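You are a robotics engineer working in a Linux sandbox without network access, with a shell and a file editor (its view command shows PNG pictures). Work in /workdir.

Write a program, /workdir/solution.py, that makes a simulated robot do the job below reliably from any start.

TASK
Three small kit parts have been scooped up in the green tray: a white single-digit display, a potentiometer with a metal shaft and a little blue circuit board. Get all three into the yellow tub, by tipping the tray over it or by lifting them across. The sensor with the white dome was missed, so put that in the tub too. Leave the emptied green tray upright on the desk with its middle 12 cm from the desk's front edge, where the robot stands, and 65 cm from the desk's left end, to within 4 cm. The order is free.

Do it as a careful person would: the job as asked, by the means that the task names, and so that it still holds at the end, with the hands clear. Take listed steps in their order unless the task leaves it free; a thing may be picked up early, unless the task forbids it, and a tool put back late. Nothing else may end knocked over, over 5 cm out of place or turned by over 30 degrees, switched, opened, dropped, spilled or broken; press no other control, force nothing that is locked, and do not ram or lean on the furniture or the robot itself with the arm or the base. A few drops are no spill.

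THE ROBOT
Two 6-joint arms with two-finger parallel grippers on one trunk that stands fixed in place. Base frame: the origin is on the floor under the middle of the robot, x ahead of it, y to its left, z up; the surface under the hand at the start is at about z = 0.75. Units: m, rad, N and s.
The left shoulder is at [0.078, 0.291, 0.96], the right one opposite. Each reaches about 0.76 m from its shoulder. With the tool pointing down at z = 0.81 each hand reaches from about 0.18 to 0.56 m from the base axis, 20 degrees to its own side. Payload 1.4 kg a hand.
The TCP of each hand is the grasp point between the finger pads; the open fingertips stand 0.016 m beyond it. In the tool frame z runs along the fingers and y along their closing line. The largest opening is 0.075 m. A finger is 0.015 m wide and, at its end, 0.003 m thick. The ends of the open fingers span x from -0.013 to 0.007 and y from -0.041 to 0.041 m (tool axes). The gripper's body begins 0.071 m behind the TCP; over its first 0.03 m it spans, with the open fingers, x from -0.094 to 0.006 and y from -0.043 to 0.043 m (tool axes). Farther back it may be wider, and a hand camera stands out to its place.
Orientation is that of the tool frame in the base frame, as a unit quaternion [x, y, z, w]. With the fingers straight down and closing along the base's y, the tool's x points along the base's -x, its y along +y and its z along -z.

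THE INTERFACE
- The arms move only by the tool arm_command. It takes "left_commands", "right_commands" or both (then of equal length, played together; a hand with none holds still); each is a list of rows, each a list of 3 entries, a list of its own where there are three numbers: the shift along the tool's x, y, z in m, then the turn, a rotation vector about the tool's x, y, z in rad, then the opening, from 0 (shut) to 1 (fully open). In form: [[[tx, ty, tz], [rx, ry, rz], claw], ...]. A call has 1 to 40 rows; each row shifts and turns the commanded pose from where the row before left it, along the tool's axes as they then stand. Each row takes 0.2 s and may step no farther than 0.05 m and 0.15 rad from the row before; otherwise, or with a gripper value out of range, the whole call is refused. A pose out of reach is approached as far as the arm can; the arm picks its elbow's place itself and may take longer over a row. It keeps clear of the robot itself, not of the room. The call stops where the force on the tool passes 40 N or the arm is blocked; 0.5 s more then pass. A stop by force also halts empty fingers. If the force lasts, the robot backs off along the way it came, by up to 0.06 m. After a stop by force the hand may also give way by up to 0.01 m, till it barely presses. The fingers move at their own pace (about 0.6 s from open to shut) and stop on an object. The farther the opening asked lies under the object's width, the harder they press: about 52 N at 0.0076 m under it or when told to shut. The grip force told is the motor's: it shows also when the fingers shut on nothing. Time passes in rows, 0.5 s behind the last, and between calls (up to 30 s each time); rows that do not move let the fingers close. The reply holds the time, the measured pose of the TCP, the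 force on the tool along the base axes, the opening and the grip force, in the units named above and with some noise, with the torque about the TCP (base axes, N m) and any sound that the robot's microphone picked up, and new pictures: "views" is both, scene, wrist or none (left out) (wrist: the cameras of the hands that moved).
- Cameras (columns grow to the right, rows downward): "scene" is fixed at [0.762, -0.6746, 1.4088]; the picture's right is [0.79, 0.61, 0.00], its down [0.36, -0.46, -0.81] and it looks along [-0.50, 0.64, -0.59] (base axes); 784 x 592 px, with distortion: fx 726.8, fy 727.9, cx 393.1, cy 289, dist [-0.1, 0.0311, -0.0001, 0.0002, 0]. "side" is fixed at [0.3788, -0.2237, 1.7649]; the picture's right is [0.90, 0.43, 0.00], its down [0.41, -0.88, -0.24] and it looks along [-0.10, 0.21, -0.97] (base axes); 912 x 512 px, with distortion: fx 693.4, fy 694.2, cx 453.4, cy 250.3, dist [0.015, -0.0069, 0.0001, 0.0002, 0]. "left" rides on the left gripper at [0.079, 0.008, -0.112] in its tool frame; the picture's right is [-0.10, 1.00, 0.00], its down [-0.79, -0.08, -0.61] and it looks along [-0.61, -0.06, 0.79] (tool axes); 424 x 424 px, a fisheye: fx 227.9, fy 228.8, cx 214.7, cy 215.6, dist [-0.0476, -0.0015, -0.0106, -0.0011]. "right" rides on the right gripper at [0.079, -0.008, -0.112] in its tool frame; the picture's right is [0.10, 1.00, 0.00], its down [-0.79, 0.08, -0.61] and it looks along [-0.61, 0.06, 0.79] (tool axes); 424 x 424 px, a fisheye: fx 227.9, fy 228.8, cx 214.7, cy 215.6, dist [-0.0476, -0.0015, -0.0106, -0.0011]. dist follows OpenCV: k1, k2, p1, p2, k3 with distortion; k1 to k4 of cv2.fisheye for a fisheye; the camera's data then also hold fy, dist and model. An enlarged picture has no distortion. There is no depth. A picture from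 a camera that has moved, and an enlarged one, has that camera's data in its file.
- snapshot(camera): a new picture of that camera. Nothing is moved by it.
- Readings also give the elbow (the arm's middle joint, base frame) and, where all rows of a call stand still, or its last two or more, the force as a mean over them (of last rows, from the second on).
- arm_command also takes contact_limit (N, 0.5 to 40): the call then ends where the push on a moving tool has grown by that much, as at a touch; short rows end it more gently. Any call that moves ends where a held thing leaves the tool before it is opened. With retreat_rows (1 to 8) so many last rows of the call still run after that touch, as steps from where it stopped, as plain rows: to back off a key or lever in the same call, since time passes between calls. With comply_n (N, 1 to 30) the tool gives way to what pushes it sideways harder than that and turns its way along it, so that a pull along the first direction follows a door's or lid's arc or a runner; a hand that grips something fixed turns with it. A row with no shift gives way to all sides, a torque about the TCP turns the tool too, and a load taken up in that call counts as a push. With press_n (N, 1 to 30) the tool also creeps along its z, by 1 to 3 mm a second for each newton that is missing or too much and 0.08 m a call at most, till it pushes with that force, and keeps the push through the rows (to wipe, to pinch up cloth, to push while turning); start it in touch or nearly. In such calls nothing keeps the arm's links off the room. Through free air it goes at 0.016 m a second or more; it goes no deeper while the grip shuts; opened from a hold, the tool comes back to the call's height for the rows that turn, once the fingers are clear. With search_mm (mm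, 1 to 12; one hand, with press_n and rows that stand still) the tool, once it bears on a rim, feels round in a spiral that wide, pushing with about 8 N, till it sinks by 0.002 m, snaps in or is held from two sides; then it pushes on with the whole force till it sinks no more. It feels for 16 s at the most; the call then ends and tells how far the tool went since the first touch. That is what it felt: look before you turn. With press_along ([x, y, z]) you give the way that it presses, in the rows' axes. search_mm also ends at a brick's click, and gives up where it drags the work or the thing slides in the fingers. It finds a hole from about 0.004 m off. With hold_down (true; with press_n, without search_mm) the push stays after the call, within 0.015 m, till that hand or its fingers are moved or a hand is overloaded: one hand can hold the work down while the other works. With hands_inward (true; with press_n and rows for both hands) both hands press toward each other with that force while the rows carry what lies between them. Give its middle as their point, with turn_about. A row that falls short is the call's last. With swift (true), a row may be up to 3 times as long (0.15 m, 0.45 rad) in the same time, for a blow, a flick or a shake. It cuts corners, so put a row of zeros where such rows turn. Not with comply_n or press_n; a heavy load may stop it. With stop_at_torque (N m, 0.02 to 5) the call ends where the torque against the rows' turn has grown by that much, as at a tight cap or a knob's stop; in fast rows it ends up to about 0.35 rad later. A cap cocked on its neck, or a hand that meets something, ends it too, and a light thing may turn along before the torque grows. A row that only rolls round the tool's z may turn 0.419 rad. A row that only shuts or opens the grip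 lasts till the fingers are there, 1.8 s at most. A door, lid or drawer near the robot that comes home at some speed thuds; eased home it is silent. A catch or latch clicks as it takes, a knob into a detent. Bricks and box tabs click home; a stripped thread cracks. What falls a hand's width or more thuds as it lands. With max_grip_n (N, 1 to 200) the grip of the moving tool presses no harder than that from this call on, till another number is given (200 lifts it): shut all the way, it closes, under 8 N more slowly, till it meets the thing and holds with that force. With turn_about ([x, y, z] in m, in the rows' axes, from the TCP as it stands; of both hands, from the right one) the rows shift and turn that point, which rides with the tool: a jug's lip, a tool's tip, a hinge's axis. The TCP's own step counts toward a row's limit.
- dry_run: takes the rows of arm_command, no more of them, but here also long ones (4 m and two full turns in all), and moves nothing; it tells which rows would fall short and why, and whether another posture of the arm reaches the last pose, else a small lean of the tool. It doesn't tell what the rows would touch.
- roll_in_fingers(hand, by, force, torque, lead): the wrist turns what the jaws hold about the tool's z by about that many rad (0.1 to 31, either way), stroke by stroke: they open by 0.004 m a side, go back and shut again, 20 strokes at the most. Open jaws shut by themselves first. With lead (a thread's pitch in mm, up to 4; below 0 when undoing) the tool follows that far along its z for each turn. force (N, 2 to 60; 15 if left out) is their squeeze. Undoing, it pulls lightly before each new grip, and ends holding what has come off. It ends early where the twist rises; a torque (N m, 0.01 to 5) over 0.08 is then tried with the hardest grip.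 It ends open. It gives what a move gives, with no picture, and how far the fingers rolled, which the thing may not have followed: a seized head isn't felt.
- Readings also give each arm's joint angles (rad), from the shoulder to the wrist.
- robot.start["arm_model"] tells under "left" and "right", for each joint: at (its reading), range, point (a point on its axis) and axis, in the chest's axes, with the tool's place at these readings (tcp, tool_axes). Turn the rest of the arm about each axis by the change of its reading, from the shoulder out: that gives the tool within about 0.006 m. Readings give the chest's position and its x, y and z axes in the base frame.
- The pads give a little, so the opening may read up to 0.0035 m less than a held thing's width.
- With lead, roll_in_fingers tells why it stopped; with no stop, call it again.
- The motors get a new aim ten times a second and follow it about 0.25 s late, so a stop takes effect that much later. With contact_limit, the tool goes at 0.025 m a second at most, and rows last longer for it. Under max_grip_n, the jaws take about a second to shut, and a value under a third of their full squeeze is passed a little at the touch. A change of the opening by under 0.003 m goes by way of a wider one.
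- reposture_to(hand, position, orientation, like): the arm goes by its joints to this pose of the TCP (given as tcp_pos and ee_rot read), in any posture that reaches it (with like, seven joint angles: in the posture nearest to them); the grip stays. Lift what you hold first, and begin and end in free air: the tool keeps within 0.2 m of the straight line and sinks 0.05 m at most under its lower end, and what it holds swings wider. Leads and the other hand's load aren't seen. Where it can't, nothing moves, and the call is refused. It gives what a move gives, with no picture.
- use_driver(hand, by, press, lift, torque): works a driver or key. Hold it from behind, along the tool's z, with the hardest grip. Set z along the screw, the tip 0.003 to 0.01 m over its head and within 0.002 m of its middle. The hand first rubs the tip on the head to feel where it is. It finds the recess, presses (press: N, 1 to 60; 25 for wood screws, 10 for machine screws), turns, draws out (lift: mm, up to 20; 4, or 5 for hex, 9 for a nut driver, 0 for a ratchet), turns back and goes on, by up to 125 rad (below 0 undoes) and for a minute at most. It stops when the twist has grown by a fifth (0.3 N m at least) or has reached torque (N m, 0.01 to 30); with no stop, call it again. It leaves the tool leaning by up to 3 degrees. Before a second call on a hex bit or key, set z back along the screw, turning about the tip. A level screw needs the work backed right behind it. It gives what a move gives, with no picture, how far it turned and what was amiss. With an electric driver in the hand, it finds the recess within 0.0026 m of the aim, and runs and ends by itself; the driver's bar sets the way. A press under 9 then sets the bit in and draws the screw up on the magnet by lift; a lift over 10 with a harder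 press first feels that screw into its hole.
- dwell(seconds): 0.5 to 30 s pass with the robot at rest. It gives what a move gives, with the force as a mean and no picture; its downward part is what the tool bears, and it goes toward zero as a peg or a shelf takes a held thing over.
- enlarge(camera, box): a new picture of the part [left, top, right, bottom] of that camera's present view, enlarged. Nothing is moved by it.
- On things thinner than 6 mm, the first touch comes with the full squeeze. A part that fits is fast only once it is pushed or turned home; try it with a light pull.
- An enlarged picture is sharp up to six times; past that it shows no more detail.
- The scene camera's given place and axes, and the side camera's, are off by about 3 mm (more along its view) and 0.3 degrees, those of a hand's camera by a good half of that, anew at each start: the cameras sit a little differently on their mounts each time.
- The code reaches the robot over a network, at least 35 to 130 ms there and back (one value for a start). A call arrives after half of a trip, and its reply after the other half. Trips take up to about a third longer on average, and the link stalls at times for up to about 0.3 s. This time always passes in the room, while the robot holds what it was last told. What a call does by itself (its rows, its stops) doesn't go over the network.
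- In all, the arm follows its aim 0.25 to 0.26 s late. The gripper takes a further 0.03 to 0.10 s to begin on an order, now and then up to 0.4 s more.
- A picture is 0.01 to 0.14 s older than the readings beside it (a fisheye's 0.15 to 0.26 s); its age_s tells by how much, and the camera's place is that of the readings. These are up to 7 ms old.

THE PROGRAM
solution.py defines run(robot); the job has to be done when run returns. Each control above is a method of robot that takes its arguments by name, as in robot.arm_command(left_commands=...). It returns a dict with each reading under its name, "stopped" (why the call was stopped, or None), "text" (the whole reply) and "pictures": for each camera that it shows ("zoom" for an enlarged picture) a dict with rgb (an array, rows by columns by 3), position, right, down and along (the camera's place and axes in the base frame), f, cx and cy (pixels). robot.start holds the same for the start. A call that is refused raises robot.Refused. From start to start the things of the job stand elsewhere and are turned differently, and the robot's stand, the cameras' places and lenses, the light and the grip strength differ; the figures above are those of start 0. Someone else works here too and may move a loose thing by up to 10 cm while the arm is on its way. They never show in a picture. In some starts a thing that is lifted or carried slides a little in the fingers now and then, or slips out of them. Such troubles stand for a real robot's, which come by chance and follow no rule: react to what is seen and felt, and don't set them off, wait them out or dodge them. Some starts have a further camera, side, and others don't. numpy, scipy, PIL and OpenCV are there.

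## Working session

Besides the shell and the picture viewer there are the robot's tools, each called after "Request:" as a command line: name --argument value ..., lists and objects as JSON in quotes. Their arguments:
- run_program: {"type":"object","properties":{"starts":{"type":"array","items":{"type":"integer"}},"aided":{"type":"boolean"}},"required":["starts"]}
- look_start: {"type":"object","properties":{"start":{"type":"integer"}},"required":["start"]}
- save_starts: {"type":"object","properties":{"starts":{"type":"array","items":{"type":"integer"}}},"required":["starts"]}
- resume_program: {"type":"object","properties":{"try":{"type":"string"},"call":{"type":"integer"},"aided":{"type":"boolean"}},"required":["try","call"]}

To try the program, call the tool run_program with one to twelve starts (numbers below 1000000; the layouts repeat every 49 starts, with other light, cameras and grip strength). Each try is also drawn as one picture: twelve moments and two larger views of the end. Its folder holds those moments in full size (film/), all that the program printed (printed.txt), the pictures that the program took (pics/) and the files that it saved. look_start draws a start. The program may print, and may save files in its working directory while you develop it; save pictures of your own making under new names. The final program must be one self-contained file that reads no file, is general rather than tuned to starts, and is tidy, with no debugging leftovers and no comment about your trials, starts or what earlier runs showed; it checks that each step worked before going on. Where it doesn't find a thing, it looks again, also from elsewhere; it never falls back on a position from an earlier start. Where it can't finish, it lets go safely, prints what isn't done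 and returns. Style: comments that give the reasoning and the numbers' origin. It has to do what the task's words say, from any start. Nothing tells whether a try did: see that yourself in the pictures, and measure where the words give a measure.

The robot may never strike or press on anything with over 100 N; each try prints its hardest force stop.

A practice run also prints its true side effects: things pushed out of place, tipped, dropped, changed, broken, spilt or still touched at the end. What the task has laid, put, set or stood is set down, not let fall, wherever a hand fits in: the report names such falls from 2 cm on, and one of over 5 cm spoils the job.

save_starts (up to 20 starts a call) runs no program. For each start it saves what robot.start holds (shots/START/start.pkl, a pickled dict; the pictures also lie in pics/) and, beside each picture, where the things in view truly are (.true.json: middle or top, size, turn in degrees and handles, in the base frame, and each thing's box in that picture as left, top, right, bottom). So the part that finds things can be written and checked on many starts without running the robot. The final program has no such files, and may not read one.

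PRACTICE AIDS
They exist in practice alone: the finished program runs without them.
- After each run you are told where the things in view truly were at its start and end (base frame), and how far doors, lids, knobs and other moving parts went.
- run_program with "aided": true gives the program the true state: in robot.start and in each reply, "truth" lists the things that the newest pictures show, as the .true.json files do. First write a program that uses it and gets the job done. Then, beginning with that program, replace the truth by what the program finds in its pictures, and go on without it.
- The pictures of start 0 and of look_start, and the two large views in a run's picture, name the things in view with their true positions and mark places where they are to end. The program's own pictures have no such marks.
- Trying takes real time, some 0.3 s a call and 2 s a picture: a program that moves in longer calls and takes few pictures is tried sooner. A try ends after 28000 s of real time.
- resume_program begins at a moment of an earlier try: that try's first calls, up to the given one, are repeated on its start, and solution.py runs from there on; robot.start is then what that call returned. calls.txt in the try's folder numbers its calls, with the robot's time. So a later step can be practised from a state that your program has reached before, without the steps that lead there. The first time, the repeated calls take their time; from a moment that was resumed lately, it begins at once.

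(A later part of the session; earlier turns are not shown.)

```bash
cd /workdir; cat src/a_geom.py src/b_arm.py
```

```text
from collections import Counter, namedtuple
from contextlib import suppress
from copy import copy
from functools import cached_property, partial

import cv2
import numpy as np
from scipy import ndimage
from scipy.optimize import least_squares
from scipy.spatial import cKDTree
from scipy.spatial.transform import Rotation

DESK = 0.75
UP = np.array([0.0, 0.0, 1.0])


# ---------------------------------------------------------------- geometry

def rot(vector):
    """Rotation matrix (or a stack of them) from a rotation vector."""
    return Rotation.from_rotvec(vector).as_matrix()


def rotvec(matrix):
    return Rotation.from_matrix(matrix).as_rotvec()


def heading(angle):
    """Level unit vector (or a stack of them) at this angle from the base's x."""
    return np.stack([np.cos(angle), np.sin(angle), np.zeros_like(angle)], -1)


def wrap(angle, period=2 * np.pi):
    return (angle + period / 2) % period - period / 2


def dot(a, b):
    return np.sum(a * b, -1)


def unit(vectors):
    return vectors / (np.linalg.norm(vectors, axis=-1, keepdims=True) + 1e-12)


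def degrees(first, last, step):
    return np.radians(np.arange(first, last + 0.01, step))


def climb(score, start, spread, rounds=5, count=300):
    """The best place for a score that has no usable slope: sample round the start, then
    ever more closely round the best tenth. `spread` has one direction in each row."""
    random = np.random.default_rng(0)
    middle, scatter, best = start, spread.T @ spread, [start]
    for _ in range(rounds):
        trials = np.vstack([best[0], middle, random.multivariate_normal(middle, scatter, count)])
        values = score(trials)
        best = trials[np.argsort(-values)[:count // 10]]
        middle, scatter = best[:count // 30].mean(0), np.cov(best.T) + 0.05 * scatter
    return best[0], values.max()


def grid(*axes):
    """All combinations of the given values, one flat array for each axis."""
    return [values.ravel() for values in np.meshgrid(*axes, indexing='ij')]


def tool_axes(yaw, tilt=0.0, roll=0.0):
    """The tool pointing down, leant by `tilt` so that its tips point toward the
    heading `yaw`, then rolled about its fingers. With no roll the closing line is
    level and the camera trails behind the heading."""
    angles = np.stack(np.broadcast_arrays(yaw, np.pi - np.asarray(tilt), roll), -1)
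    return Rotation.from_euler('ZYZ', angles).as_matrix()


def box_distance(offsets, half):
    """Distance from a rectangle or a box round the origin, negative within it."""
    beyond = abs(offsets) - half
    return np.linalg.norm(np.maximum(beyond, 0), axis=-1) + np.minimum(beyond.max(-1), 0)


def extruded(level, above):
    """Distance from an upright solid, given that from its outline and that over its top."""
    return (np.hypot(np.maximum(level, 0), np.maximum(above, 0))
            + np.minimum(np.maximum(level, above), 0))


def robot_distance(points):
    """Distance from the beam across the robot's front and from the shoulders on it, as
    pictures of the robot show them."""
    beam = box_distance(points - [0.05, 0.0, 0.83], [0.12, 0.425, 0.03])
    level = np.hypot(points[..., 0] - 0.06, abs(points[..., 1]) - 0.3) - 0.052
    return np.minimum(beam, extruded(level, points[..., 2] - 1.12))


def past_beam(eye, points):
    """Whether the lines of sight to points on the desk pass the beam by 1 cm."""
    rays = (eye - points) / (eye - points)[..., 2:]
    return np.all([robot_distance(points + rays * (z - points[..., 2:])) > 0.01
                   for z in (0.80, 0.83, 0.86)], 0)


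class View:
    """A picture together with the model of the camera that took it."""

    def __init__(self, picture):
        self.rgb = picture['rgb']
        self.position = np.array(picture['position'], float)
        u, _, vt = np.linalg.svd([picture['right'], picture['down'], picture['along']])
        self.axes = u @ vt
        self.focal = np.array([picture['f'], picture.get('fy', picture['f'])])
        self.centre = np.array([picture['cx'], picture['cy']])
        self.fisheye = picture.get('model') == 'fisheye'
        k = list(picture.get('dist', np.zeros(5)))
        # The tangential terms (0.0002 at most) move no pixel by more than 0.2.
        radial = k[:4] if self.fisheye else [k[0], k[1], k[4]]
        self.lens = np.poly1d(radial[::-1] + [1.0])
        self.size = np.array(self.rgb.shape[1::-1])
        self.hand = np.zeros(self.rgb.shape[:2], np.float32)

    def project(self, points):
        """Pixels of base-frame points; far outside the picture for unseen ones."""
        local = (np.asarray(points) - self.position) @ self.axes.T
        sideways = np.hypot(local[..., 0], local[..., 1]) + 1e-12
        angle = np.arctan2(sideways, local[..., 2])
        radius = angle if self.fisheye else np.tan(np.minimum(angle, 1.4))
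        scale = radius * self.lens(radius ** 2) / sideways
        pixels = self.centre + self.focal * local[..., :2] * scale[..., None]
        # The fisheye's image circle ends near 1.03 rad from its axis.
        return np.where((angle < (1.03 if self.fisheye else 1.4))[..., None], pixels, -1e4)

    def rays(self, pixels):
        flat = (np.asarray(pixels, float) - self.centre) / self.focal
        bent = np.linalg.norm(flat, axis=-1, keepdims=True) + 1e-12
        radius = bent
        for _ in range(8):
            radius = bent / self.lens(radius ** 2)
        angle = radius if self.fisheye else np.arctan(radius)
        return np.concatenate([flat / bent * np.sin(angle), np.cos(angle)], -1) @ self.axes

    def on_plane(self, pixels, z):
        """Where the pixels' rays meet the level plane at height z."""
        rays = self.rays(pixels)
        return self.position + rays * (z - self.position[2]) / np.minimum(rays[..., 2:], -0.02)

    def shows(self, points):
        """Whether points are in the picture, behind neither the hand nor the beam."""
        return (self.sample(self.hand, points, outside=1.0) < 0.1) & past_beam(self.position, points)

    def sample(self, image, points, outside=0.0):
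        """Values of an image of this view's size where the points appear in it."""
        pixels = self.project(points)
        return ndimage.map_coordinates(image, [pixels[..., 1], pixels[..., 0]], np.float32,
                                       order=1, cval=outside)

    def box_around(self, point, radius):
        """The part of the picture that holds a ball of this radius."""
        ball = point + radius * np.vstack([self.axes, -self.axes])
        pixels = self.project(ball[self.project(ball)[:, 0] > -1e3])
        if len(pixels) < 3:
            return None
        low = np.clip(pixels.min(0), 0, self.size).astype(int)
        high = np.clip(pixels.max(0), 0, self.size).astype(int)
        return [*low.tolist(), *high.tolist()] if min(high - low) >= 12 else None

    def move(self, turn, shift, pivot):
        """Turn the camera about a pivot and shift it, to correct its given place."""
        self.position = pivot + turn @ (self.position - pivot) + shift
        self.axes = self.axes @ turn.T

    @cached_property
    def colours(self):
        return Colours(self.rgb)


def take_picture(robot, camera, box=None):
    if box:
        return View(robot.enlarge(camera=camera, box=box)['pictures']['zoom'])
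    return View(robot.snapshot(camera=camera)['pictures'][camera])


class Colours:
    """A picture's colours as logarithmic ratios, which shade leaves almost alone."""

    def __init__(self, rgb):
        # The small offset keeps the grain of black pixels from counting as colour.
        self.rgb = cv2.GaussianBlur(rgb, (0, 0), 0.8).astype(np.float32) + 2
        red, green, blue = np.moveaxis(self.rgb, -1, 0)
        self.light = self.rgb.max(-1)
        self.shade = np.log(self.rgb.mean(-1) + 6)
        self.red, self.blue = np.log(red / green), np.log(blue / green)
        # (red, blue) is near (-0.3, -0.4) on the tray, (0.4, -1 or less) on the tub,
        # (0.3, -0.4) on wood and (0.05, -0.1) on grey things, each give or take 0.1.
        # The limits lie between these.
        lit = self.light > 14
        self.green = lit & (self.red < -0.12) & (self.blue < -0.18)
        self.yellow = lit & (self.red > 0.15) & (self.blue < -0.72)
        self.wood = lit & (self.red > 0.17) & (self.blue < -0.2) & ~self.yellow
        self.grey = (abs(self.red - 0.04) < 0.12) & (abs(self.blue + 0.08) < 0.2)


class Chart:
    """A level grid of square cells on which pictures are laid out as a plan."""

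    def __init__(self, middle, half, cell):
        self.cell = cell
        self.corner = np.asarray(middle)[:2] - half
        counts = np.round(2 * np.broadcast_to(half, 2) / cell).astype(int) + 1
        self.xy = self.corner + cell * np.moveaxis(np.indices(counts), 0, -1)

    def at(self, z):
        return np.concatenate([self.xy, np.full_like(self.xy[..., :1], z)], -1)

    def index(self, points):
        return (np.asarray(points)[..., :2] - self.corner) / self.cell

    def read(self, plan, points, outside=0.0):
        return ndimage.map_coordinates(plan, np.moveaxis(self.index(points), -1, 0), np.float32,
                                       order=1, cval=outside)

    def disc(self, radius):
        size = 2 * int(round(radius / self.cell)) + 1
        return cv2.getStructuringElement(cv2.MORPH_ELLIPSE, (size, size))

    def grow(self, mask, radius):
        """A mask widened by `radius`, or narrowed if that is negative."""
        change = cv2.dilate if radius > 0 else cv2.erode
        return change(mask.astype(np.uint8), self.disc(abs(radius))) > 0

    def depth(self, mask):
        """How far each cell lies within the mask."""
        return self.cell * cv2.distanceTransform(mask.astype(np.uint8), cv2.DIST_L2, 5)

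    def peaks(self, plan, apart, count):
        """The highest local maxima, as (value, place)."""
        top = (plan == cv2.dilate(plan, self.disc(apart / 2))) & (plan > 0)
        found = []
        for value, place in sorted(zip(plan[top], self.xy[top]), key=lambda peak: -peak[0]):
            if all(np.linalg.norm(place - other) > apart for _, other in found):
                found.append((value, place))
            if len(found) == count:
                break
        return found


# All of the desk that either hand can reach, with a margin.
WORKSPACE = Chart((0.48, -0.05), np.array([0.40, 0.75]), 0.003)
from a_geom import *


# ---------------------------------------------------------------- arms

# A finger's outline, measured from pictures of it: along the tool's z, where its slanted
# edge lies in x and how thick it is. Its straight edge runs along x = 0.006.
STATIONS = [-0.060, -0.050, -0.035, 0.0, 0.0145]
SLANTED_EDGE = [-0.095, -0.090, -0.055, -0.018, -0.006]
THICKNESS = [0.025, 0.021, 0.017, 0.006, 0.003]


class Trouble(Exception):
    """A step did not work; the job looks again and tries anew."""


class Chain:
    """One arm's kinematics in closed form, from the model that the robot gives.

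    The joints are a swivel, three parallel ones (shoulder, elbow, wrist pitch), the
    wrist's yaw and the tool's roll; the third of the seven readings never changes.
    """

    JOINTS = [0, 1, 3, 4, 5, 6]
    # Near a straight elbow the force reckoned from the motors is unsound and can stop the
    # arm in free air, so the elbow always keeps some bend.
    LEAST_BEND = 0.20

    def __init__(self, model, chest):
        self.at = np.array(model['at'])[self.JOINTS]
        self.low, self.high = np.array(model['range'])[self.JOINTS].T
        self.points = np.array(model['point'])[self.JOINTS] + chest
        self.axes = np.array(model['axis'])[self.JOINTS]
        self.axes /= np.linalg.norm(self.axes, axis=1, keepdims=True)
        self.tcp = np.array(model['tcp']) + chest
        self.tool = Rotation.from_matrix(np.transpose(model['tool_axes'])).as_matrix()
        self.base, self.shoulder, elbow, pitch, yaw, roll = self.points
        along = self.tool[:, 2]
        wrist = roll + along * dot(yaw - roll, along)
        self.wrist_to_tcp = (self.tcp - wrist) @ self.tool
        self.upper, self.fore, self.neck = np.linalg.norm(
            [elbow - self.shoulder, pitch - elbow, wrist - pitch], axis=1)
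        self.zero = self._angles(self.tcp, self.tool)
        side = np.cross(UP, heading(self.zero[0]))
        natural = [UP, side, side, side, np.cross(wrist - pitch, side), along]
        self.signs = np.sign(dot(self.axes, np.array(natural)))
        self.low[2] = self.at[2] - self.zero[2] + self.LEAST_BEND

    def _angles(self, place, axes, least_bend=0.0):
        wrist = place - axes @ self.wrist_to_tcp - self.base
        swivel = np.arctan2(wrist[..., 1], wrist[..., 0])
        outward, along = heading(swivel), axes[..., 2]
        side = np.cross(UP, outward)
        pitch = np.arctan2(dot(along, outward), along[..., 2]) % (2 * np.pi)
        neck = outward * np.sin(pitch)[..., None] + UP * np.cos(pitch)[..., None]
        joint, shoulder = wrist - self.neck * neck, self.shoulder - self.base
        out = dot(joint, outward) - np.hypot(*shoulder[:2])
        up = joint[..., 2] - shoulder[2]
        squares, product = self.upper ** 2 + self.fore ** 2, 2 * self.upper * self.fore
        out = np.minimum(out, np.sqrt(abs(squares + product * np.cos(least_bend) - up ** 2)))
        bend = np.arccos(np.clip((out ** 2 + up ** 2 - squares) / product, -1, 1))
        lean = np.arctan2(out, up) - np.arctan2(self.fore * np.sin(bend),
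                                                self.upper + self.fore * np.cos(bend))
        across = np.cross(side, neck)
        yaw = np.arcsin(np.clip(dot(along, side), -1, 1))
        roll = np.arctan2(dot(np.cross(across, axes[..., 0]), along), dot(across, axes[..., 0]))
        return np.stack([swivel, lean, bend, pitch - lean - bend, yaw, roll], -1)

    def inverse(self, place, axes, error):
        """Readings for tool poses, if the joints truly stand `error` beyond them. A pose
        that is too far away keeps its height and is drawn in toward the shoulder."""
        angles = self._angles(place, axes, self.LEAST_BEND + 0.02 + error[2])
        middle = (self.low + self.high) / 2
        return middle + wrap(self.at + self.signs * (angles - self.zero) - error - middle)

    def forward(self, joints):
        place, axes = self.tcp, self.tool
        for index in reversed(range(6)):
            turn = rot(np.multiply.outer(joints[..., index] - self.at[index], self.axes[index]))
            place = self.points[index] + dot(turn, (place - self.points[index])[..., None, :])
            axes = turn @ axes
        return place, axes


class Arm:
    """Moves one hand in true coordinates, in spite of friction and of wrong readings."""

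    FULL_OPENING = 0.075
    # Friction holds each joint this far (rad) behind its aim, as aims and readings show.
    FRICTION = np.array([0.003, 0.011, 0.005, 0.005, 0.0045, 0.0045])
    # The readings err by an offset in each joint and a shift of the whole arm. These are
    # the likely sizes, which make up the 2 to 6 degrees that a hand is said to be off.
    LIKELY_ERROR = np.r_[np.radians([1.2, 1.2, 1.2, 3.5, 3.5, 4.0]), 0.010, 0.010, 0.010]
    # A fingertip's outline as its camera sees it: tool axes, y from the face of the pad.
    TIP_OUTLINE = np.array([(-19.1, 0, -1.4), (-5.6, 0, 14.2), (5.7, 0, 14.1),
                            (5.9, 2.4, 14.6), (4.6, 6.4, -1.4)]) / 1000

    def __init__(self, robot, side):
        self.robot, self.side = robot, side
        self.outward = 1 if side == 'left' else -1
        self.reading = robot.start
        self.chain = Chain(robot.start['arm_model'][side], robot.start['chest position'])
        self.error, self.sightings = np.zeros(9), []
        self.aim = self.joints
        self.bias, self.sense = np.zeros(6), np.zeros(6)
        self.opening = self.width
        self.eye = View(robot.start['pictures'][side])
        place, axes = self.read_pose
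        self.eye.move(axes.T, -place, place)
        self.eye_error = np.zeros(3)

    @property
    def read_pose(self):
        return (np.array(self.reading[f'{self.side}_tcp_pos']),
                Rotation.from_quat(self.reading[f'{self.side}_ee_rot']).as_matrix())

    @property
    def joints(self):
        return np.array(self.reading[f'{self.side}_joint angles'])[Chain.JOINTS]

    @property
    def width(self):
        return self.reading[f'{self.side}_width']

    @property
    def pose(self):
        """Where the tool truly is, as far as the error has been learnt."""
        place, axes = self.read_pose
        turn, shift = self._correction(self.joints, self.error)
        return place + shift, turn @ axes

    def bearing(self, point):
        return np.arctan2(point[1] - self.chain.base[1], point[0] - self.chain.base[0])

    def span(self, point):
        return np.linalg.norm((point - self.chain.base)[:2])

    def _correction(self, joints, error):
        (read_place, place), (read_axes, axes) = self.chain.forward(
            np.array([joints, joints + error[:6]]))
        return axes @ read_axes.T, place + error[6:] - read_place

    def learn(self, turn, shift, doubt):
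        """Take in that the tool truly lies turned and shifted by this much from `pose`."""
        known_turn, known_shift = self._correction(self.joints, self.error)
        self.sightings.append((self.joints, turn @ known_turn, known_shift + shift, doubt))

        def misfit(error):
            parts = [error / self.LIKELY_ERROR]
            for joints, seen_turn, seen_shift, sigma in self.sightings:
                model_turn, model_shift = self._correction(joints, error)
                parts.append(np.r_[rotvec(model_turn @ seen_turn.T),
                                   model_shift - seen_shift] / sigma)
            return np.concatenate(parts)

        self.error = least_squares(misfit, self.error, x_scale=self.LIKELY_ERROR, max_nfev=4).x

    def solve(self, place, axes):
        """Joint readings for true poses, as near as the joints' ranges allow."""
        joints = self.chain.inverse(place - self.error[6:], axes, self.error[:6])
        return np.clip(joints, self.chain.low, self.chain.high)

    def spare(self, place, axes):
        """How far (rad) all joints are from their limits at true poses."""
        joints = self.solve(place, axes)
        return np.minimum(joints - self.chain.low, self.chain.high - joints).min(-1)

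    def reaches(self, place, axes):
        """Whether poses leave the joints enough to spare for leading and settling them."""
        return self.spare(place, axes) > 0.09

    def poses(self, joints):
        place, axes = self.chain.forward(joints + self.error[:6])
        return place + self.error[6:], axes

    def _send(self, aims, **options):
        """Command these joint angles, one row each."""
        aims = np.clip(aims, self.chain.low + 0.01, self.chain.high - 0.01)
        for first in range(0, len(aims), 40):
            places, axes = self.chain.forward(np.vstack([self.aim, aims[first:first + 40]]))
            rows = [[((places[k + 1] - places[k]) @ axes[k]).tolist(),
                     rotvec(axes[k].T @ axes[k + 1]).tolist(),
                     min(self.opening / self.FULL_OPENING, 1.0)] for k in range(len(places) - 1)]
            self.reading = self.robot.arm_command(**{f'{self.side}_commands': rows}, **options)
            self.aim = aims[first + len(rows) - 1]
            fell_short = any('out of reach' in key for key in self.reading)
            if self.reading['stopped'] or fell_short:
                # The robot has dropped the rest of its aim, so start afresh from the reading.
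                self.aim, self.bias, self.sense = self.joints, np.zeros(6), np.zeros(6)
                break
        if self.reading['stopped']:
            raise Trouble(f"the {self.side} arm was stopped: {self.reading['stopped']}")

    def follow(self, path, speed=0.18):
        """Go along a path of joint angles, gently at both ends, leading each joint by
        its friction. `speed` is the top speed in m/s; 1 rad of turning counts as 0.3 m."""
        places, axes = self.chain.forward(path)
        turns = np.linalg.norm(rotvec(np.swapaxes(axes[:-1], 1, 2) @ axes[1:]), axis=1)
        steps = np.maximum(np.linalg.norm(np.diff(places, axis=0), axis=1), 0.3 * turns)
        covered = np.r_[0, np.cumsum(steps + 1e-9)]
        marks = [0.0]
        while marks[-1] < covered[-1]:
            to_end = min(marks[-1], covered[-1] - marks[-1])
            marks.append(marks[-1] + min(0.2 * speed, 0.003 + 0.6 * to_end))
        targets = np.stack([np.interp(marks, covered, column) for column in path.T], -1)
        aims = [self.aim]
        for change, target in zip(np.diff(targets, axis=0), targets[1:]):
            self.sense = np.clip(self.sense + change / 0.002, -1, 1)
            aims += self._steps(aims[-1], target + self.bias + self.sense * self.FRICTION)
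        self._send(aims[1:])

    def _steps(self, first, last):
        """Rows from one aim to the next, within a row's limits of 0.05 m and 0.15 rad."""
        places, axes = self.chain.forward(np.array([first, last]))
        size = max(np.linalg.norm(places[1] - places[0]) / 0.045,
                   np.linalg.norm(rotvec(axes[0].T @ axes[1])) / 0.135)
        return list(np.linspace(first, last, int(size) + 2)[1:])

    def way(self, first, last):
        """Joint angles from one posture to another. The tool goes evenly in height, span
        and bearing, which keeps it off its own shoulder; where some of that is out of
        reach, the joints go evenly instead."""
        places, axes = self.poses(np.array([first, last]))
        swing = UP * (self.bearing(places[1]) - self.bearing(places[0]))
        near, far = places[0] - self.chain.base, (places[1] - self.chain.base) @ rot(swing)
        turn = rotvec(axes[0].T @ rot(-swing) @ axes[1])
        length = max(np.linalg.norm(places[1] - places[0]), 0.3 * abs(last - first).max())
        shares = np.linspace(0, 1, int(length / 0.006) + 3)[:, None]
        swings = rot(shares * swing)
        between = (self.chain.base + dot(swings, (near + shares * (far - near))[:, None]),
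                   swings @ axes[0] @ rot(shares * turn))
        path = self.solve(*between)
        if self.spare(*between)[1:-1].all() and abs(np.diff(path, axis=0)).max() < 0.25:
            return path
        return first + shares * (last - first)

    def glide(self, place, axes, speed=0.06):
        self.follow(self.way(self.joints, self.solve(place, axes)), speed)

    def settle(self, place, axes, within=0.0015, tries=4):
        """Work off what friction and sag have left; tells how far off the tool still is."""
        target, bias = self.solve(place, axes), self.bias
        for _ in range(tries):
            if np.linalg.norm(self.pose[0] - place) < within:
                break
            missing = target - self.joints
            # A joint that must turn back first has to cross its band of friction.
            sense = np.where(abs(missing) > 0.0015, 0.7 * np.sign(missing), self.sense)
            sense = np.where(sense * self.sense > 0, self.sense, sense)
            self.bias = np.clip(self.bias + 0.7 * missing * (sense == self.sense), -0.03, 0.03)
            self.sense = sense
            self._send(self._steps(self.aim, target + self.bias + sense * self.FRICTION))
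        off = np.linalg.norm(self.pose[0] - place)
        if off > 0.005:
            # What held the tool back was not the arm's own weight.
            self.bias = bias
        return off

    def fingers(self, opening, **options):
        """Open or shut; five rows of 0.2 s cover the jaws' delay and their travel."""
        self.opening = opening
        # A thing that shifts between the closing jaws stops the call, but not the jaws.
        for _ in range(3):
            with suppress(Trouble):
                self._send([self.aim] * 5, **options)
                break
        return self.width

    def camera(self, place, axes):
        """The hand camera's model for a pose of the tool."""
        view = copy(self.eye)
        view.move(axes, place, np.zeros(3))
        return view

    def look(self, point=None, radius=None):
        """A picture from the hand: the whole view, or enlarged round a point."""
        # A picture is up to 0.26 s old, so the arm first rests for longer than that.
        self.reading = self.robot.dwell(seconds=0.5)
        box = None if point is None else self.camera(*self.pose).box_around(point, radius)
        view = take_picture(self.robot, self.side, box)
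        turn, shift = self._correction(self.joints, self.error)
        view.move(turn, shift + self.pose[1] @ self.eye_error, self.read_pose[0])
        view.hand = self._shadow(view)
        return view

    def _shadow(self, view):
        """The pixels in which the hand itself shows, with 2 mm to spare."""
        place, axes = self.pose
        rays = view.rays(np.moveaxis(np.indices(view.size[::-1] // 2)[::-1], 0, -1) * 2) @ axes
        eye = (view.position - place) @ axes
        hand = rays[..., 2] < 0.05
        for z in np.linspace(-0.1, 0.016, 40):
            x, y, _ = np.moveaxis(eye + rays * (z - eye[2]) / np.maximum(rays[..., 2:], 0.05), -1, 0)
            if z < STATIONS[0]:
                hand |= (x < 0.016) & (abs(y) < 0.055)
            else:
                hand |= ((x < 0.008) & (x > np.interp(z, STATIONS, SLANTED_EDGE) - 0.002)
                         & (abs(y) > self.width / 2 - 0.002)
                         & (abs(y) < self.width / 2 + np.interp(z, STATIONS, THICKNESS) + 0.002))
        return cv2.resize(np.float32(hand), view.size)

    def check_eye(self):
        """The camera sits up to 5 mm off its given place on the hand. Where the open
        fingertips show in its picture tells by how much."""
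        place, axes = self.pose
        view = self.look(place + 0.012 * axes[:, 2], 0.048)
        view.move(axes.T, -place, place)
        light = ndimage.gaussian_filter(np.log(view.rgb.mean(-1) + 8), 0.5)
        shares = np.linspace(0.04, 0.96, 12)[:, None, None]
        edges = np.diff(self.TIP_OUTLINE, axis=0)
        points = (self.TIP_OUTLINE[:-1] + shares * edges + [0, self.width / 2, 0]).reshape(-1, 3)
        points, edges = (np.vstack([one, one * [1, -1, 1]])
                         for one in (points, np.tile(edges, (len(shares), 1))))
        normals = np.cross(edges, points - view.position)
        normals /= np.linalg.norm(normals, axis=1, keepdims=True)
        # Along the line of sight a shift shows less, so the steps are longer that way.
        sight = points.mean(0) - view.position
        sight /= np.linalg.norm(sight)
        directions = np.array([np.cross([0, 1, 0], sight), [0, 1, 0], 2 * sight])
        shift = np.zeros(3)
        for step, count in ((0.0008, 7), (0.0002, 4)):
            steps = step * np.arange(-count, count + 1)
            shifts = shift + np.stack(grid(steps, steps, steps[2:-2]), -1) @ directions
            inside, outside = (view.sample(light, points - shifts[:, None] + side * normals)
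                               for side in (-0.0005, 0.0005))
            contrast = np.tanh(2 * abs(inside - outside)).mean(1)
            shift = shifts[contrast.argmax()]
        if contrast.max() > 0.45:
            self.eye_error = self.eye_error + shift
            self.eye.position = view.position + shift
        return contrast.max() > 0.45
```

```bash
cd /workdir; cat src/c_bins.py src/c_desk.py src/c_sensor.py
```

```text
from a_geom import *


# ---------------------------------------------------------------- tray and tub

# Outer sizes. `ridge` weighs red, green and blue so that the lit top of the rim stands
# out both from the shaded walls and from the wood. `period` is the turn that looks alike.
Kind = namedtuple('Kind', 'name length width height colour ridge period')
TRAY = Kind('green tray', 0.130, 0.090, 0.0242, 'green', (-0.7, 1.0, 0.0), np.pi)
TUB = Kind('yellow tub', 0.074, 0.074, 0.050, 'yellow', (0.5, 0.5, -1.0), np.pi / 2)
WALL = 0.002


class Bin:
    """The tray or the tub, standing upright on the desk; `rough` until its rim is fitted."""

    def __init__(self, kind, place, yaw, rough=False):
        self.kind, self.yaw, self.rough = kind, yaw, rough
        self.middle = np.array([place[0], place[1], DESK + kind.height])
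        self.axes = rot(UP * yaw)
        self.half = np.array([kind.length, kind.width]) / 2

    def outside(self, points):
        """Level distance from the outer faces of the walls, negative within them."""
        return box_distance((points - self.middle) @ self.axes[:, :2], self.half)

    def distance(self, points):
        """Distance from the walls."""
        level = abs(self.outside(points) + WALL / 2) - WALL / 2
        return extruded(level, points[..., 2] - self.middle[2])

    def corners(self, drop=0.0):
        signs = np.array([(1, 1), (-1, 1), (-1, -1), (1, -1)])
        return self.middle + (signs * self.half) @ self.axes[:, :2].T - UP * drop

    def rim(self):
        """Points along the rim's outer edge, short of the round corners, and their normals."""
        points, normals = [], []
        corners = self.corners()
        for first, second in zip(corners, np.roll(corners, -1, 0)):
            length = np.linalg.norm(second - first)
            along = (second - first) / length
            steps = np.arange(0.008, length - 0.0079, 0.003)
            points.append(first + steps[:, None] * along)
            normals.append(np.tile(np.cross(along, UP), (len(steps), 1)))
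        return np.vstack(points), np.vstack(normals)

    def silhouette(self, view, chart, z):
        """The cells that the bin takes up in a view that is laid out at height z."""
        rays = np.vstack([self.corners(), self.corners(self.kind.height)]) - view.position
        cells = chart.index(view.position + rays * (z - view.position[2]) / rays[:, 2:])[:, ::-1]
        mask = np.zeros(chart.xy.shape[:2], np.uint8)
        cv2.fillConvexPoly(mask, cv2.convexHull(np.int32(cells * 16)), 1, shift=4)
        return mask


class Hollow:
    """The inside of a bin. A hand that reaches into it cannot be on both sides of a wall,
    so all round the inside counts as solid."""

    def __init__(self, container):
        self.container = container

    def distance(self, points):
        return extruded(-self.container.outside(points) - WALL, points[..., 2] - self.container.middle[2])


def find_bin(view, kind):
    """The place where a patch of the bin's colour has the bin's outline, or None."""
    top = DESK + kind.height
    if view.position[2] < top + 0.03:
        return None
    colour = getattr(view.colours, kind.colour).astype(np.float32)
    # Wood speaks against the bin; other colours may be contents, a label or a finger.
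    votes = colour - 0.9 * view.colours.wood - 0.1 * (1 - colour)
    spread = cv2.blur(view.sample(colour, WORKSPACE.at(top)),
                      (int(kind.width / WORKSPACE.cell),) * 2)
    best_score, best = 0.4, None
    for share, place in WORKSPACE.peaks(spread, 0.05, 3):
        if share < 0.3:
            break
        chart = Chart(place, 0.14, 0.0015)
        plan, coloured = (view.sample(image, chart.at(top)) for image in (votes, colour))
        for yaw in np.arange(0, kind.period, np.radians(3)):
            shape = Bin(kind, place, yaw).silhouette(view, chart, top)
            ring = cv2.dilate(shape, chart.disc(0.012)) - shape
            scores = (cv2.filter2D(plan, -1, np.float32(shape), borderType=0)
                      - cv2.filter2D(coloured, -1, np.float32(ring), borderType=0)) / shape.sum()
            if scores.max() > best_score:
                best_score = scores.max()
                best = Bin(kind, chart.xy[np.unravel_index(scores.argmax(), scores.shape)], yaw, True)
    return best


def fit_rim(view, guess, level):
    """Fit the rim to the picture's ridges. Gives the turn about its middle, the shift and
    the share of the rim that was found. `level` is for a camera whose tilt is known."""
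    ridge = ndimage.gaussian_filter(view.rgb @ np.float32(guess.kind.ridge), 0.7)
    points, normals = guess.rim()
    arms, ends = points - guess.middle, abs(normals @ guess.axes[:, 0]) > 0.5
    leeway = np.array([0.01, 0.01, 0.1, 0.02, 0.02, 0.0005] if level
                      else [0.1, 0.1, 0.1, 0.02, 0.02, 0.02])

    def moved(motion, offsets):
        return guess.middle + motion[3:] + offsets @ rot(motion[:3]).T

    def refine(motion, reach):
        across = np.linspace(-reach, reach, 61)

        def step_at(depth):
            inner, outer = (view.sample(ridge, moved(motion, arms[:, None] + normals[:, None]
                                                     * (across[:, None] - depth + side)), np.nan)
                            for side in (-0.0004, 0.0004))
            return inner - outer

        # The rim's top is a stripe that is brighter than what lies on either side of it.
        # Where the outer wall is turned away, its edge against the desk is plainer still.
        rise, fall = step_at(0.0), -step_at(WALL)
        skyline = dot(view.position - moved(motion, arms), normals) < 0.003
        strength = np.nan_to_num(np.minimum(rise, fall) + 0.3 * (rise + fall)
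                                 + skyline[:, None] * np.maximum(rise, 0))
        peak = strength.argmax(1)
        found = (strength.max(1) > 2) & (peak > 0) & (peak < len(across) - 1)
        if found.sum() < 20:
            return motion, 0.0
        on_rim = arms[found] + normals[found] * across[peak[found], None]
        seen = view.project(moved(motion, on_rim))
        along = view.project(moved(motion, on_rim + 0.001 * np.cross(normals[found], UP))) - seen
        square = along[:, ::-1] * [1, -1] / (np.linalg.norm(along, axis=1, keepdims=True) + 1e-9)
        pixel = np.linalg.norm(guess.middle - view.position) / view.focal[0]

        def misfit(trial):
            off = dot(view.project(moved(trial, arms[found])) - seen, square) * pixel
            return np.r_[off, 0.0001 * trial / leeway]

        fit = least_squares(misfit, motion, loss='cauchy', f_scale=max(0.0001, reach / 15),
                            x_scale=leeway, max_nfev=6)
        # Two parallel sides alone would leave the bin free to slide along them.
        fitting = np.flatnonzero(found)[abs(fit.fun[:-6]) < 0.00025]
        return fit.x, min(sides[fitting].sum() / sides.sum() for sides in (ends, ~ends))

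    tilts = [(0, 0)] if level else [(0, 0), (1, 0), (-1, 0), (0, 1), (0, -1)]
    best_motion, best_share = np.zeros(6), 0.0
    for tilt in tilts:
        motion = np.r_[0.08 * np.array(tilt), np.zeros(4)]
        for reach in (0.010, 0.006, 0.003, 0.0015, 0.001):
            motion, share = refine(motion, reach)
        if share > best_share:
            best_motion, best_share = motion, share
        if share > 0.8:
            break
    return best_motion[:3], best_motion[3:], best_share


def refined(view, guess, enough):
    """The bin as a camera of known tilt shows it near a guess, if `enough` of its rim is found."""
    turned, shift, share = fit_rim(view, guess, level=True) if guess else (0, 0, 0)
    return Bin(guess.kind, guess.middle + shift, guess.yaw + turned[2]) if share > enough else None
from c_bins import *


# ---------------------------------------------------------------- the desk and what lies on it

class Heap:
    """Things known by the cells that they cover and a height that they stay under."""

    def __init__(self, chart, covered, top):
        self.chart, self.top = chart, top
        self.level = np.clip(chart.depth(~covered) - chart.depth(covered), -1, 1)

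    def distance(self, points):
        return extruded(self.chart.read(self.level, points, 1.0), points[..., 2] - self.top)


class Part(Heap):
    """A small loose thing, known by its outline and its shades. None is over 17 mm high."""

    def __init__(self, chart, covered, floor, shade):
        super().__init__(chart, covered, floor + 0.017)
        self.floor, self.area = floor, covered.sum() * chart.cell ** 2
        cells = chart.at(floor + 0.006)[covered]
        self.middle = cells.mean(0)
        # Each part is brightest where it is most solid: the display's body, the
        # potentiometer's can, the terminal block on the thin board.
        self.core = np.average(cells, 0, np.clip(shade[covered], 0.03, 1))
        self.slack = np.zeros(3)
        # Their edges run square to each other, so four times their angle is alike for all.
        slopes = (ndimage.sobel(shade, 0) + 1j * ndimage.sobel(shade, 1))[chart.grow(covered, 0.002)]
        self.yaw = np.angle(np.sum(abs(slopes) ** 2 * np.exp(4j * np.angle(slopes)))) / 4
        edge = covered & ~chart.grow(covered, -chart.cell)
        self.cloud = np.vstack([chart.at(floor + z)[edge] for z in (0.004, 0.008, 0.012)])


def find_parts(view, chart, floor, region):
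    """Small things that stand out from the plain surface that fills most of a region."""
    points = chart.at(floor + 0.006)
    region = region & view.shows(points)
    if region.sum() < 100:
        return []
    colours = view.colours
    plans = [view.sample(image, points) for image in (colours.red, colours.blue, colours.shade)]
    usual = [np.median(plan[region]) for plan in plans]
    red, blue, shade = (plan - middle for plan, middle in zip(plans, usual))
    tint = unit(np.array(usual[:2]))
    # At a thing's edges the light changes by over 12 % a millimetre; a sheen has no edges.
    busy = region & (ndimage.gaussian_gradient_magnitude(shade, 0.7) > 0.12)
    smooth = np.float32(region & ~ndimage.binary_fill_holes(chart.grow(chart.grow(busy, 0.005), -0.003)))

    def past_sheen(plan):
        sheen = ndimage.gaussian_filter(plan * smooth, 6) / (ndimage.gaussian_filter(smooth, 6) + 1e-3)
        return plan - np.maximum(sheen, 0)

    # Shade makes a surface darker and its tint deeper, so that is no sign of a thing. A
    # paler tint, another tint or more light are; the limits lie just past what stains show.
    odd = region & ((past_sheen(-red * tint[0] - blue * tint[1]) > 0.18) | (past_sheen(shade) > 0.33)
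                    | (abs(red * tint[1] - blue * tint[0]) > 0.32))
    odd = ndimage.binary_fill_holes(chart.grow(chart.grow(odd, 0.002), -0.002))
    # Things that touch are told apart by their thick middles; pins and shafts are thin.
    groups = ndimage.label(odd)[0]
    depth = cv2.GaussianBlur(chart.depth(odd), (0, 0), 1.0)
    cores = [core for core in chart.peaks(depth, 0.018, 8) if core[0] > 0.0025]
    if not cores:
        return []
    remoteness = [np.where(groups == groups[tuple(np.int32(chart.index(place).round()))],
                           np.linalg.norm(chart.xy - place, axis=-1) - radius, 1.0)
                  for radius, place in cores]
    nearest, claimed = np.argmin(remoteness, 0), np.min(remoteness, 0) < 0.02
    return [Part(chart, claimed & (nearest == index), floor, shade) for index in range(len(cores))]


def open_floor(view, container):
    """A chart round a bin, and the cells of its floor that no wall hides."""
    chart = Chart(container.middle, 0.09, 0.001)
    points = chart.at(DESK + WALL + 0.006)
    mouth = view.on_plane(view.project(points), container.middle[2])
    return chart, np.maximum(container.outside(points), container.outside(mouth) + 0.001) < -WALL


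def parts_in_tray(view, tray):
    chart, region = open_floor(view, tray)
    return find_parts(view, chart, DESK + WALL, region)


def filling(view, tub):
    """How much (m^2) of the tub's floor is covered."""
    chart, region = open_floor(view, tub)
    points = chart.at(DESK + WALL + 0.006)
    covered = view.sample(np.float32(view.colours.yellow), points) < 0.5
    return np.sum(covered & region & view.shows(points)) * chart.cell ** 2


class Ground:
    """Where pictures have shown bare desk, and where the one high thing near the work, a
    whitish kit box. All else is taken for the mat and the flat packs that lie on it."""

    PACKS, BOX = DESK + 0.013, DESK + 0.039

    def __init__(self):
        self.bare = np.zeros(WORKSPACE.xy.shape[:2], bool)
        self.box = np.zeros_like(self.bare, np.uint8)

    def add(self, view):
        colours, grow = view.colours, WORKSPACE.grow
        wood = np.float32(colours.wood | colours.green | colours.yellow)
        bare = (view.sample(wood, WORKSPACE.at(DESK)) > 0.5) & view.shows(WORKSPACE.at(DESK))
        self.bare |= grow(grow(bare, -0.015), 0.015)

    def add_box(self, view):
        """The box stands where a wide patch is white both at its foot and at its rim."""
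        colours, grow = view.colours, WORKSPACE.grow
        bright = colours.light > 1.45 * np.median(colours.light[colours.wood])
        white = np.float32(ndimage.binary_fill_holes(colours.grey & bright))
        box = np.all([view.sample(white, WORKSPACE.at(z)) > 0.5 for z in (DESK, self.BOX)], 0)
        patches, count = ndimage.label(grow(grow(box & ~self.bare, -0.03), 0.03))
        for index in range(1, count + 1):
            corners = cv2.boxPoints(cv2.minAreaRect(np.argwhere(patches.T == index)))
            cv2.fillConvexPoly(self.box, np.int32(corners * 16), 1, shift=4)

    def newcomers(self, view, before, bins):
        """Places of small things that lie on what was bare wood, or that an earlier picture
        from the same camera did not show."""
        points, grow, now = WORKSPACE.at(DESK + 0.008), WORKSPACE.grow, view.colours
        odd = grow(self.bare, -0.012) & (view.sample(np.float32(now.wood), points) < 0.5)
        if before:
            changes = [ndimage.gaussian_filter(getattr(now, name) - getattr(before.colours, name), 1.0)
                       for name in ('red', 'blue', 'shade')]
            odd |= view.sample(np.linalg.norm(changes, axis=0), points) > 0.3
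        odd &= view.shows(WORKSPACE.at(DESK))
        for known in bins:
            odd &= ~grow(known.silhouette(view, WORKSPACE, DESK + 0.008), 0.004)
        groups, count = ndimage.label(grow(grow(grow(odd, 0.003), -0.006), 0.003))
        # The things cover 2 to 8 cm^2, and look up to three times as large from aslant.
        return [points[groups == index].mean(0) for index in range(1, count + 1)
                if 1e-4 < np.sum(groups == index) * WORKSPACE.cell ** 2 < 25e-4]

    def heaps(self, free, thing=None):
        """The packs and the box, but for the cells known to be free and for the room round
        a thing that is to be taken."""
        grow = WORKSPACE.grow
        box = Heap(WORKSPACE, grow(self.box, 0.003) & ~self.bare, self.BOX)
        if thing is not None:
            free = free | (np.linalg.norm(WORKSPACE.xy - thing.middle[:2], axis=-1) < 0.035)
            # From afar the box is placed only to about 12 mm. It is taken to be that much
            # nearer, but no nearer than the corners of the largest thing, 22 mm from its middle.
            box.level -= min(0.012, WORKSPACE.read(box.level, thing.middle[None])[0] - 0.022)
        return [Heap(WORKSPACE, grow(grow(~self.bare & ~free, -0.009), 0.009), self.PACKS), box]


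class Edge(namedtuple('Edge', 'inward point length')):
    """The desk's front edge: the heading that leads from it onto the desk, a point on it,
    and the length (m) over which it showed."""

    def at(self, inward, left):
        return (self.point + np.multiply.outer(inward, heading(self.inward))
                + np.multiply.outer(left, heading(self.inward + np.pi / 2)))


def tints(view, near):
    """How much redder and how much deeper each pixel is than the wood round a place."""
    colours = view.colours
    red, blue = (ndimage.gaussian_filter(image, 1.0) for image in (colours.red, colours.blue))
    around = Chart(near, 0.15, 0.004).at(DESK)
    around = around[view.sample(np.float32(colours.wood), around) > 0.9]
    if len(around) < 50:
        return np.zeros_like(red), np.zeros_like(red)
    usual = np.median([view.sample(red, around), view.sample(blue, around)], 1)
    tint = unit(usual)
    return blue * tint[0] - red * tint[1], (red - usual[0]) * tint[0] + (blue - usual[1]) * tint[1]


def drop(profile, band):
    """By how much the mean over a band falls at each place along the first axis."""
    return ndimage.correlate1d(profile, np.repeat([1, 0, -1], [band, 1, band]) / band, 0)


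def find_front(view, tray):
    """The straight line between tray and robot that best parts the desk from all else."""
    redder, deeper = tints(view, tray.middle)
    # Floor and walls are yellower than the desk by 0.06 to 0.1, and the robot is far paler.
    desk = np.clip((redder + 0.07) / 0.06, 0, 1) * np.clip((deeper + 0.25) / 0.1, 0, 1)
    back, along = np.arange(0.02, 0.6, 0.003)[:, None], np.arange(-0.6, 0.6, 0.012)[:, None]

    def edge(inward):
        feet = np.r_[tray.middle[:2], DESK] - back * heading(inward)
        points = feet[:, None] + along * heading(inward + np.pi / 2)
        seen = ndimage.minimum_filter1d(view.shows(points), 17, 0, mode='constant')
        lengths = 0.012 * (drop(view.sample(desk, points), 8) * seen).sum(1)
        return Edge(inward, feet[lengths.argmax()], lengths.max())

    rough = max(map(edge, degrees(-72, 72, 4)), key=lambda one: one.length)
    return max(map(edge, rough.inward + degrees(-3, 3, 0.5)), key=lambda one: one.length)


def find_end(view, front, first, last):
    """How far left of the front edge's point the desk ends, or None. The wood's colour
    drifts with the light, so the end is the first sudden change along the bare front strip."""
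    left = np.arange(first, last, 0.003)
    points = front.at(np.arange(0.02, 0.19, 0.005), left[:, None])
    redder, deeper = tints(view, front.at(0.15, first - 0.1))
    # Beyond the end all is yellower, paler and lighter; together that makes 5 or more.
    wooden = view.sample(redder / 0.02 + deeper / 0.05 - view.colours.shade / 0.08, points)
    hiding = ndimage.binary_dilation(view.colours.green | view.colours.yellow | (view.hand > 0), iterations=4)
    seen = view.shows(points) & (view.sample(np.float32(hiding), points) < 0.5)
    seen &= seen.sum(1, keepdims=True) >= 10
    falls = np.nan_to_num(drop(np.ma.median(np.ma.array(wooden, mask=~seen), 1).filled(np.nan), 6))
    ends = left[(falls > 3) & (falls == ndimage.maximum_filter1d(falls, 11))]
    return ends[0] if len(ends) else None
from a_geom import *


# ---------------------------------------------------------------- the sensor

def rectangle(half_x, half_y, z, step=0.003):
    """Points round a level rectangle, and their outward normals."""
    points, normals = [], []
    for sign in (1, -1):
        for x in np.arange(step / 2, half_x, step):
            points += [(x, sign * half_y, z), (-x, sign * half_y, z)]
            normals += [(0, sign, 0)] * 2
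        for y in np.arange(step / 2, half_y, step):
            points += [(sign * half_x, y, z), (sign * half_x, -y, z)]
            normals += [(sign, 0, 0)] * 2
    return np.array(points), np.array(normals, float)


class Sensor:
    """The sensor on its feet: a green board that carries a white plinth and the dome.
    Its pose is the middle of the board's top, then its yaw. Sizes are from pictures."""

    BOARD = (0.012, 0.016)
    PLINTH, PLINTH_TOP = 0.0115, 0.0031
    DOME, DOME_MIDDLE = 0.0107, 0.003
    FEET = 0.0103
    STANDING = DESK + 0.002 + FEET
    TURNS = degrees(0, 165, 15)

    def __init__(self, pose, likeness):
        self.middle, self.yaw, self.likeness = pose[:3], pose[3], likeness

    @property
    def core(self):
        return self.middle + self.DOME_MIDDLE * UP

    @property
    def slack(self):
        """How far the pads may sit from the core either way: the long sides are flat."""
        return 0.009 * heading(self.yaw + np.pi / 2)

    @property
    def floor(self):
        return self.middle[2] - self.FEET

    @staticmethod
    def whiteness(view):
        return view.colours.grey * np.clip((view.colours.light - 40) / 30, 0, 1)

    @classmethod
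    def score_turns(cls, view, places, reach, yaws):
        """For each place the best score, and the yaw that gives it."""
        scores = np.array([np.concatenate([
            cls.score(view, np.c_[some, np.full(len(some), yaw)], reach)
            for some in np.array_split(places, len(places) // 1000 + 1)]) for yaw in yaws])
        return scores.max(0), yaws[scores.argmax(0)]

    @classmethod
    def score(cls, view, poses, reach):
        """How well the picture fits each pose, from 0 to 1: outlines that differ from what
        lies `reach` beside them, green at the board's ends, and a white dome."""
        middles, axes = poses[:, None, :3], rot(poses[:, 3:] * UP)
        # All is worked out in the sensor's own axes.
        eye = (view.position - middles) @ axes
        dome = cls.DOME_MIDDLE * UP
        sight = unit(dome - eye)
        level = unit(np.cross(sight, UP))

        def seen(image, points):
            return view.sample(image, middles + points @ np.swapaxes(axes, 1, 2))

        def past_dome(points):
            return np.linalg.norm(np.cross(dome - eye, unit(points - eye)), axis=-1) > cls.DOME + 3e-4

        def past(points, half, z):
            rays = points - eye
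            crossing = points + rays * (z - points[..., 2:]) / rays[..., 2:]
            return (abs(crossing[..., :2]) > half).any(-1)

        def past_top(points):
            return past_dome(points) & past(points, cls.PLINTH, cls.PLINTH_TOP)

        def edge(points, normals, visible):
            """How much brighter the inside is, and how long each piece of edge looks."""
            rays = unit(points - eye)
            along = np.cross(np.cross(normals, UP), rays)
            across = unit(along * np.sign(dot(along, normals))[..., None])
            return step(points, across), visible * np.linalg.norm(along, axis=-1)

        def step(points, across):
            return np.tanh(2.5 * (seen(view.colours.shade, points - reach * across)
                                  - seen(view.colours.shade, points + reach * across)))

        def mean(values, weights):
            return (values * weights).sum(1) / (weights.sum(1) + 1)

        board, board_normals = rectangle(*cls.BOARD, 0.0)
        plinth, plinth_normals = rectangle(cls.PLINTH, cls.PLINTH, cls.PLINTH_TOP)
        angles = degrees(-10, 190, 12.5)[:, None]
        radial = np.cos(angles) * level + np.sin(angles) * np.cross(level, sight)
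        skyline = dome + cls.DOME * radial
        x, y, z, side = grid([-0.009, 0.009], [-0.013, 0.013], [-0.004, -0.0065, -0.009], [-1, 1])
        feet = np.stack([x, y, z], -1) + 0.002 * side[:, None] * level
        board_edge = edge(board, board_normals, past_top(board))
        plinth_edge = edge(plinth, plinth_normals, past_dome(plinth))
        # The plinth's sides and what lies behind the dome may be brighter or darker.
        edges = mean(np.hstack([board_edge[0], abs(plinth_edge[0]), abs(step(skyline, radial)),
                                -step(feet, side[:, None] * level)]),
                     np.hstack([board_edge[1], plinth_edge[1],
                                past(skyline, cls.PLINTH, cls.PLINTH_TOP) & (skyline[..., 2] > cls.PLINTH_TOP),
                                past(feet, cls.BOARD, 0.0) & past(feet, cls.BOARD, -0.0016)]))
        ends = np.stack(grid([-0.009, -0.006, -0.003, 0.003, 0.006, 0.009], [-0.0137, 0.0137], [0]), -1)
        green = mean(seen(np.clip(-view.colours.red / 0.3, 0, 1), ends), past_top(ends))
        face = dome + np.hstack([0.004 * radial[:, ::4], 0.008 * radial[:, 2:-2:2]])
        white = seen(cls.whiteness(view), face).mean(1)
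        return white * (0.6 * edges + 0.4 * green)

    @property
    def cloud(self):
        """Points on the board, the feet, the plinth and the dome."""
        turn, rise = grid(degrees(0, 337.5, 22.5), np.radians([10, 25, 45, 70]))
        dome = self.DOME * (heading(turn) * np.cos(rise)[:, None] + UP * np.sin(rise)[:, None])
        points = np.vstack([rectangle(*self.BOARD, 0.0)[0],
                            rectangle(0.010, 0.013, -0.006, 0.006)[0],
                            rectangle(0.010, 0.013, -self.FEET, 0.012)[0],
                            rectangle(self.PLINTH, self.PLINTH, self.PLINTH_TOP)[0],
                            dome + self.DOME_MIDDLE * UP])
        return self.middle + points @ rot(self.yaw * UP).T


def fit_sensor(view, near, radius, yaw=None):
    """The sensor's best pose within `radius` of a place, from an enlarged picture. If its
    yaw is given, that and its distance are kept, and only its direction is measured."""
    sight = unit(near - view.position)
    level = unit(np.cross(sight, UP))
    directions = np.array([level, np.cross(level, sight), sight])
    steps = np.arange(-radius, radius + 1e-6, 0.002)
    places = near + np.stack(grid(steps, steps, [0.0]), -1) @ directions
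    places = places[view.sample(Sensor.whiteness(view), places + 0.008 * UP) > 0.3]
    if not len(places):
        return Sensor(np.r_[near, 0], 0.0)
    free = yaw is None
    scores, yaws = Sensor.score_turns(view, places, 0.0015, Sensor.TURNS if free else np.array([yaw]))
    spread = np.diag([0.0, 0.0, 0.0, 0.1 * free])
    spread[:3, :3] = [[0.001], [0.001], [0.006 * free]] * directions
    fits = []
    for start in np.argsort(-scores)[:3]:
        pose = np.r_[places[start], yaws[start]]
        for reach, scale in ((0.0007, 1.0), (0.00035, 0.4)):
            pose, likeness = climb(lambda poses: Sensor.score(view, poses, reach), pose, scale * spread, 4)
        fits.append(Sensor(pose, likeness))
    return max(fits, key=lambda fit: fit.likeness)


def sensor_candidates(view, count):
    """Places in a whole picture that may hold the sensor, the likeliest first."""
    points = WORKSPACE.at(Sensor.STANDING)
    white = view.sample(Sensor.whiteness(view), points + 0.008 * UP)
    # The dome is white all over, and what lies round it is not.
    spots = (cv2.blur(white, (3, 3)) > 0.6) & (cv2.blur(white, (15, 15)) < 0.8)
    scores = np.zeros_like(white)
    if spots.any():
        scores[spots] = Sensor.score_turns(view, points[spots], 0.002, Sensor.TURNS)[0]
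    return [np.r_[place, Sensor.STANDING] for _, place in WORKSPACE.peaks(scores, 0.025, count)]
```

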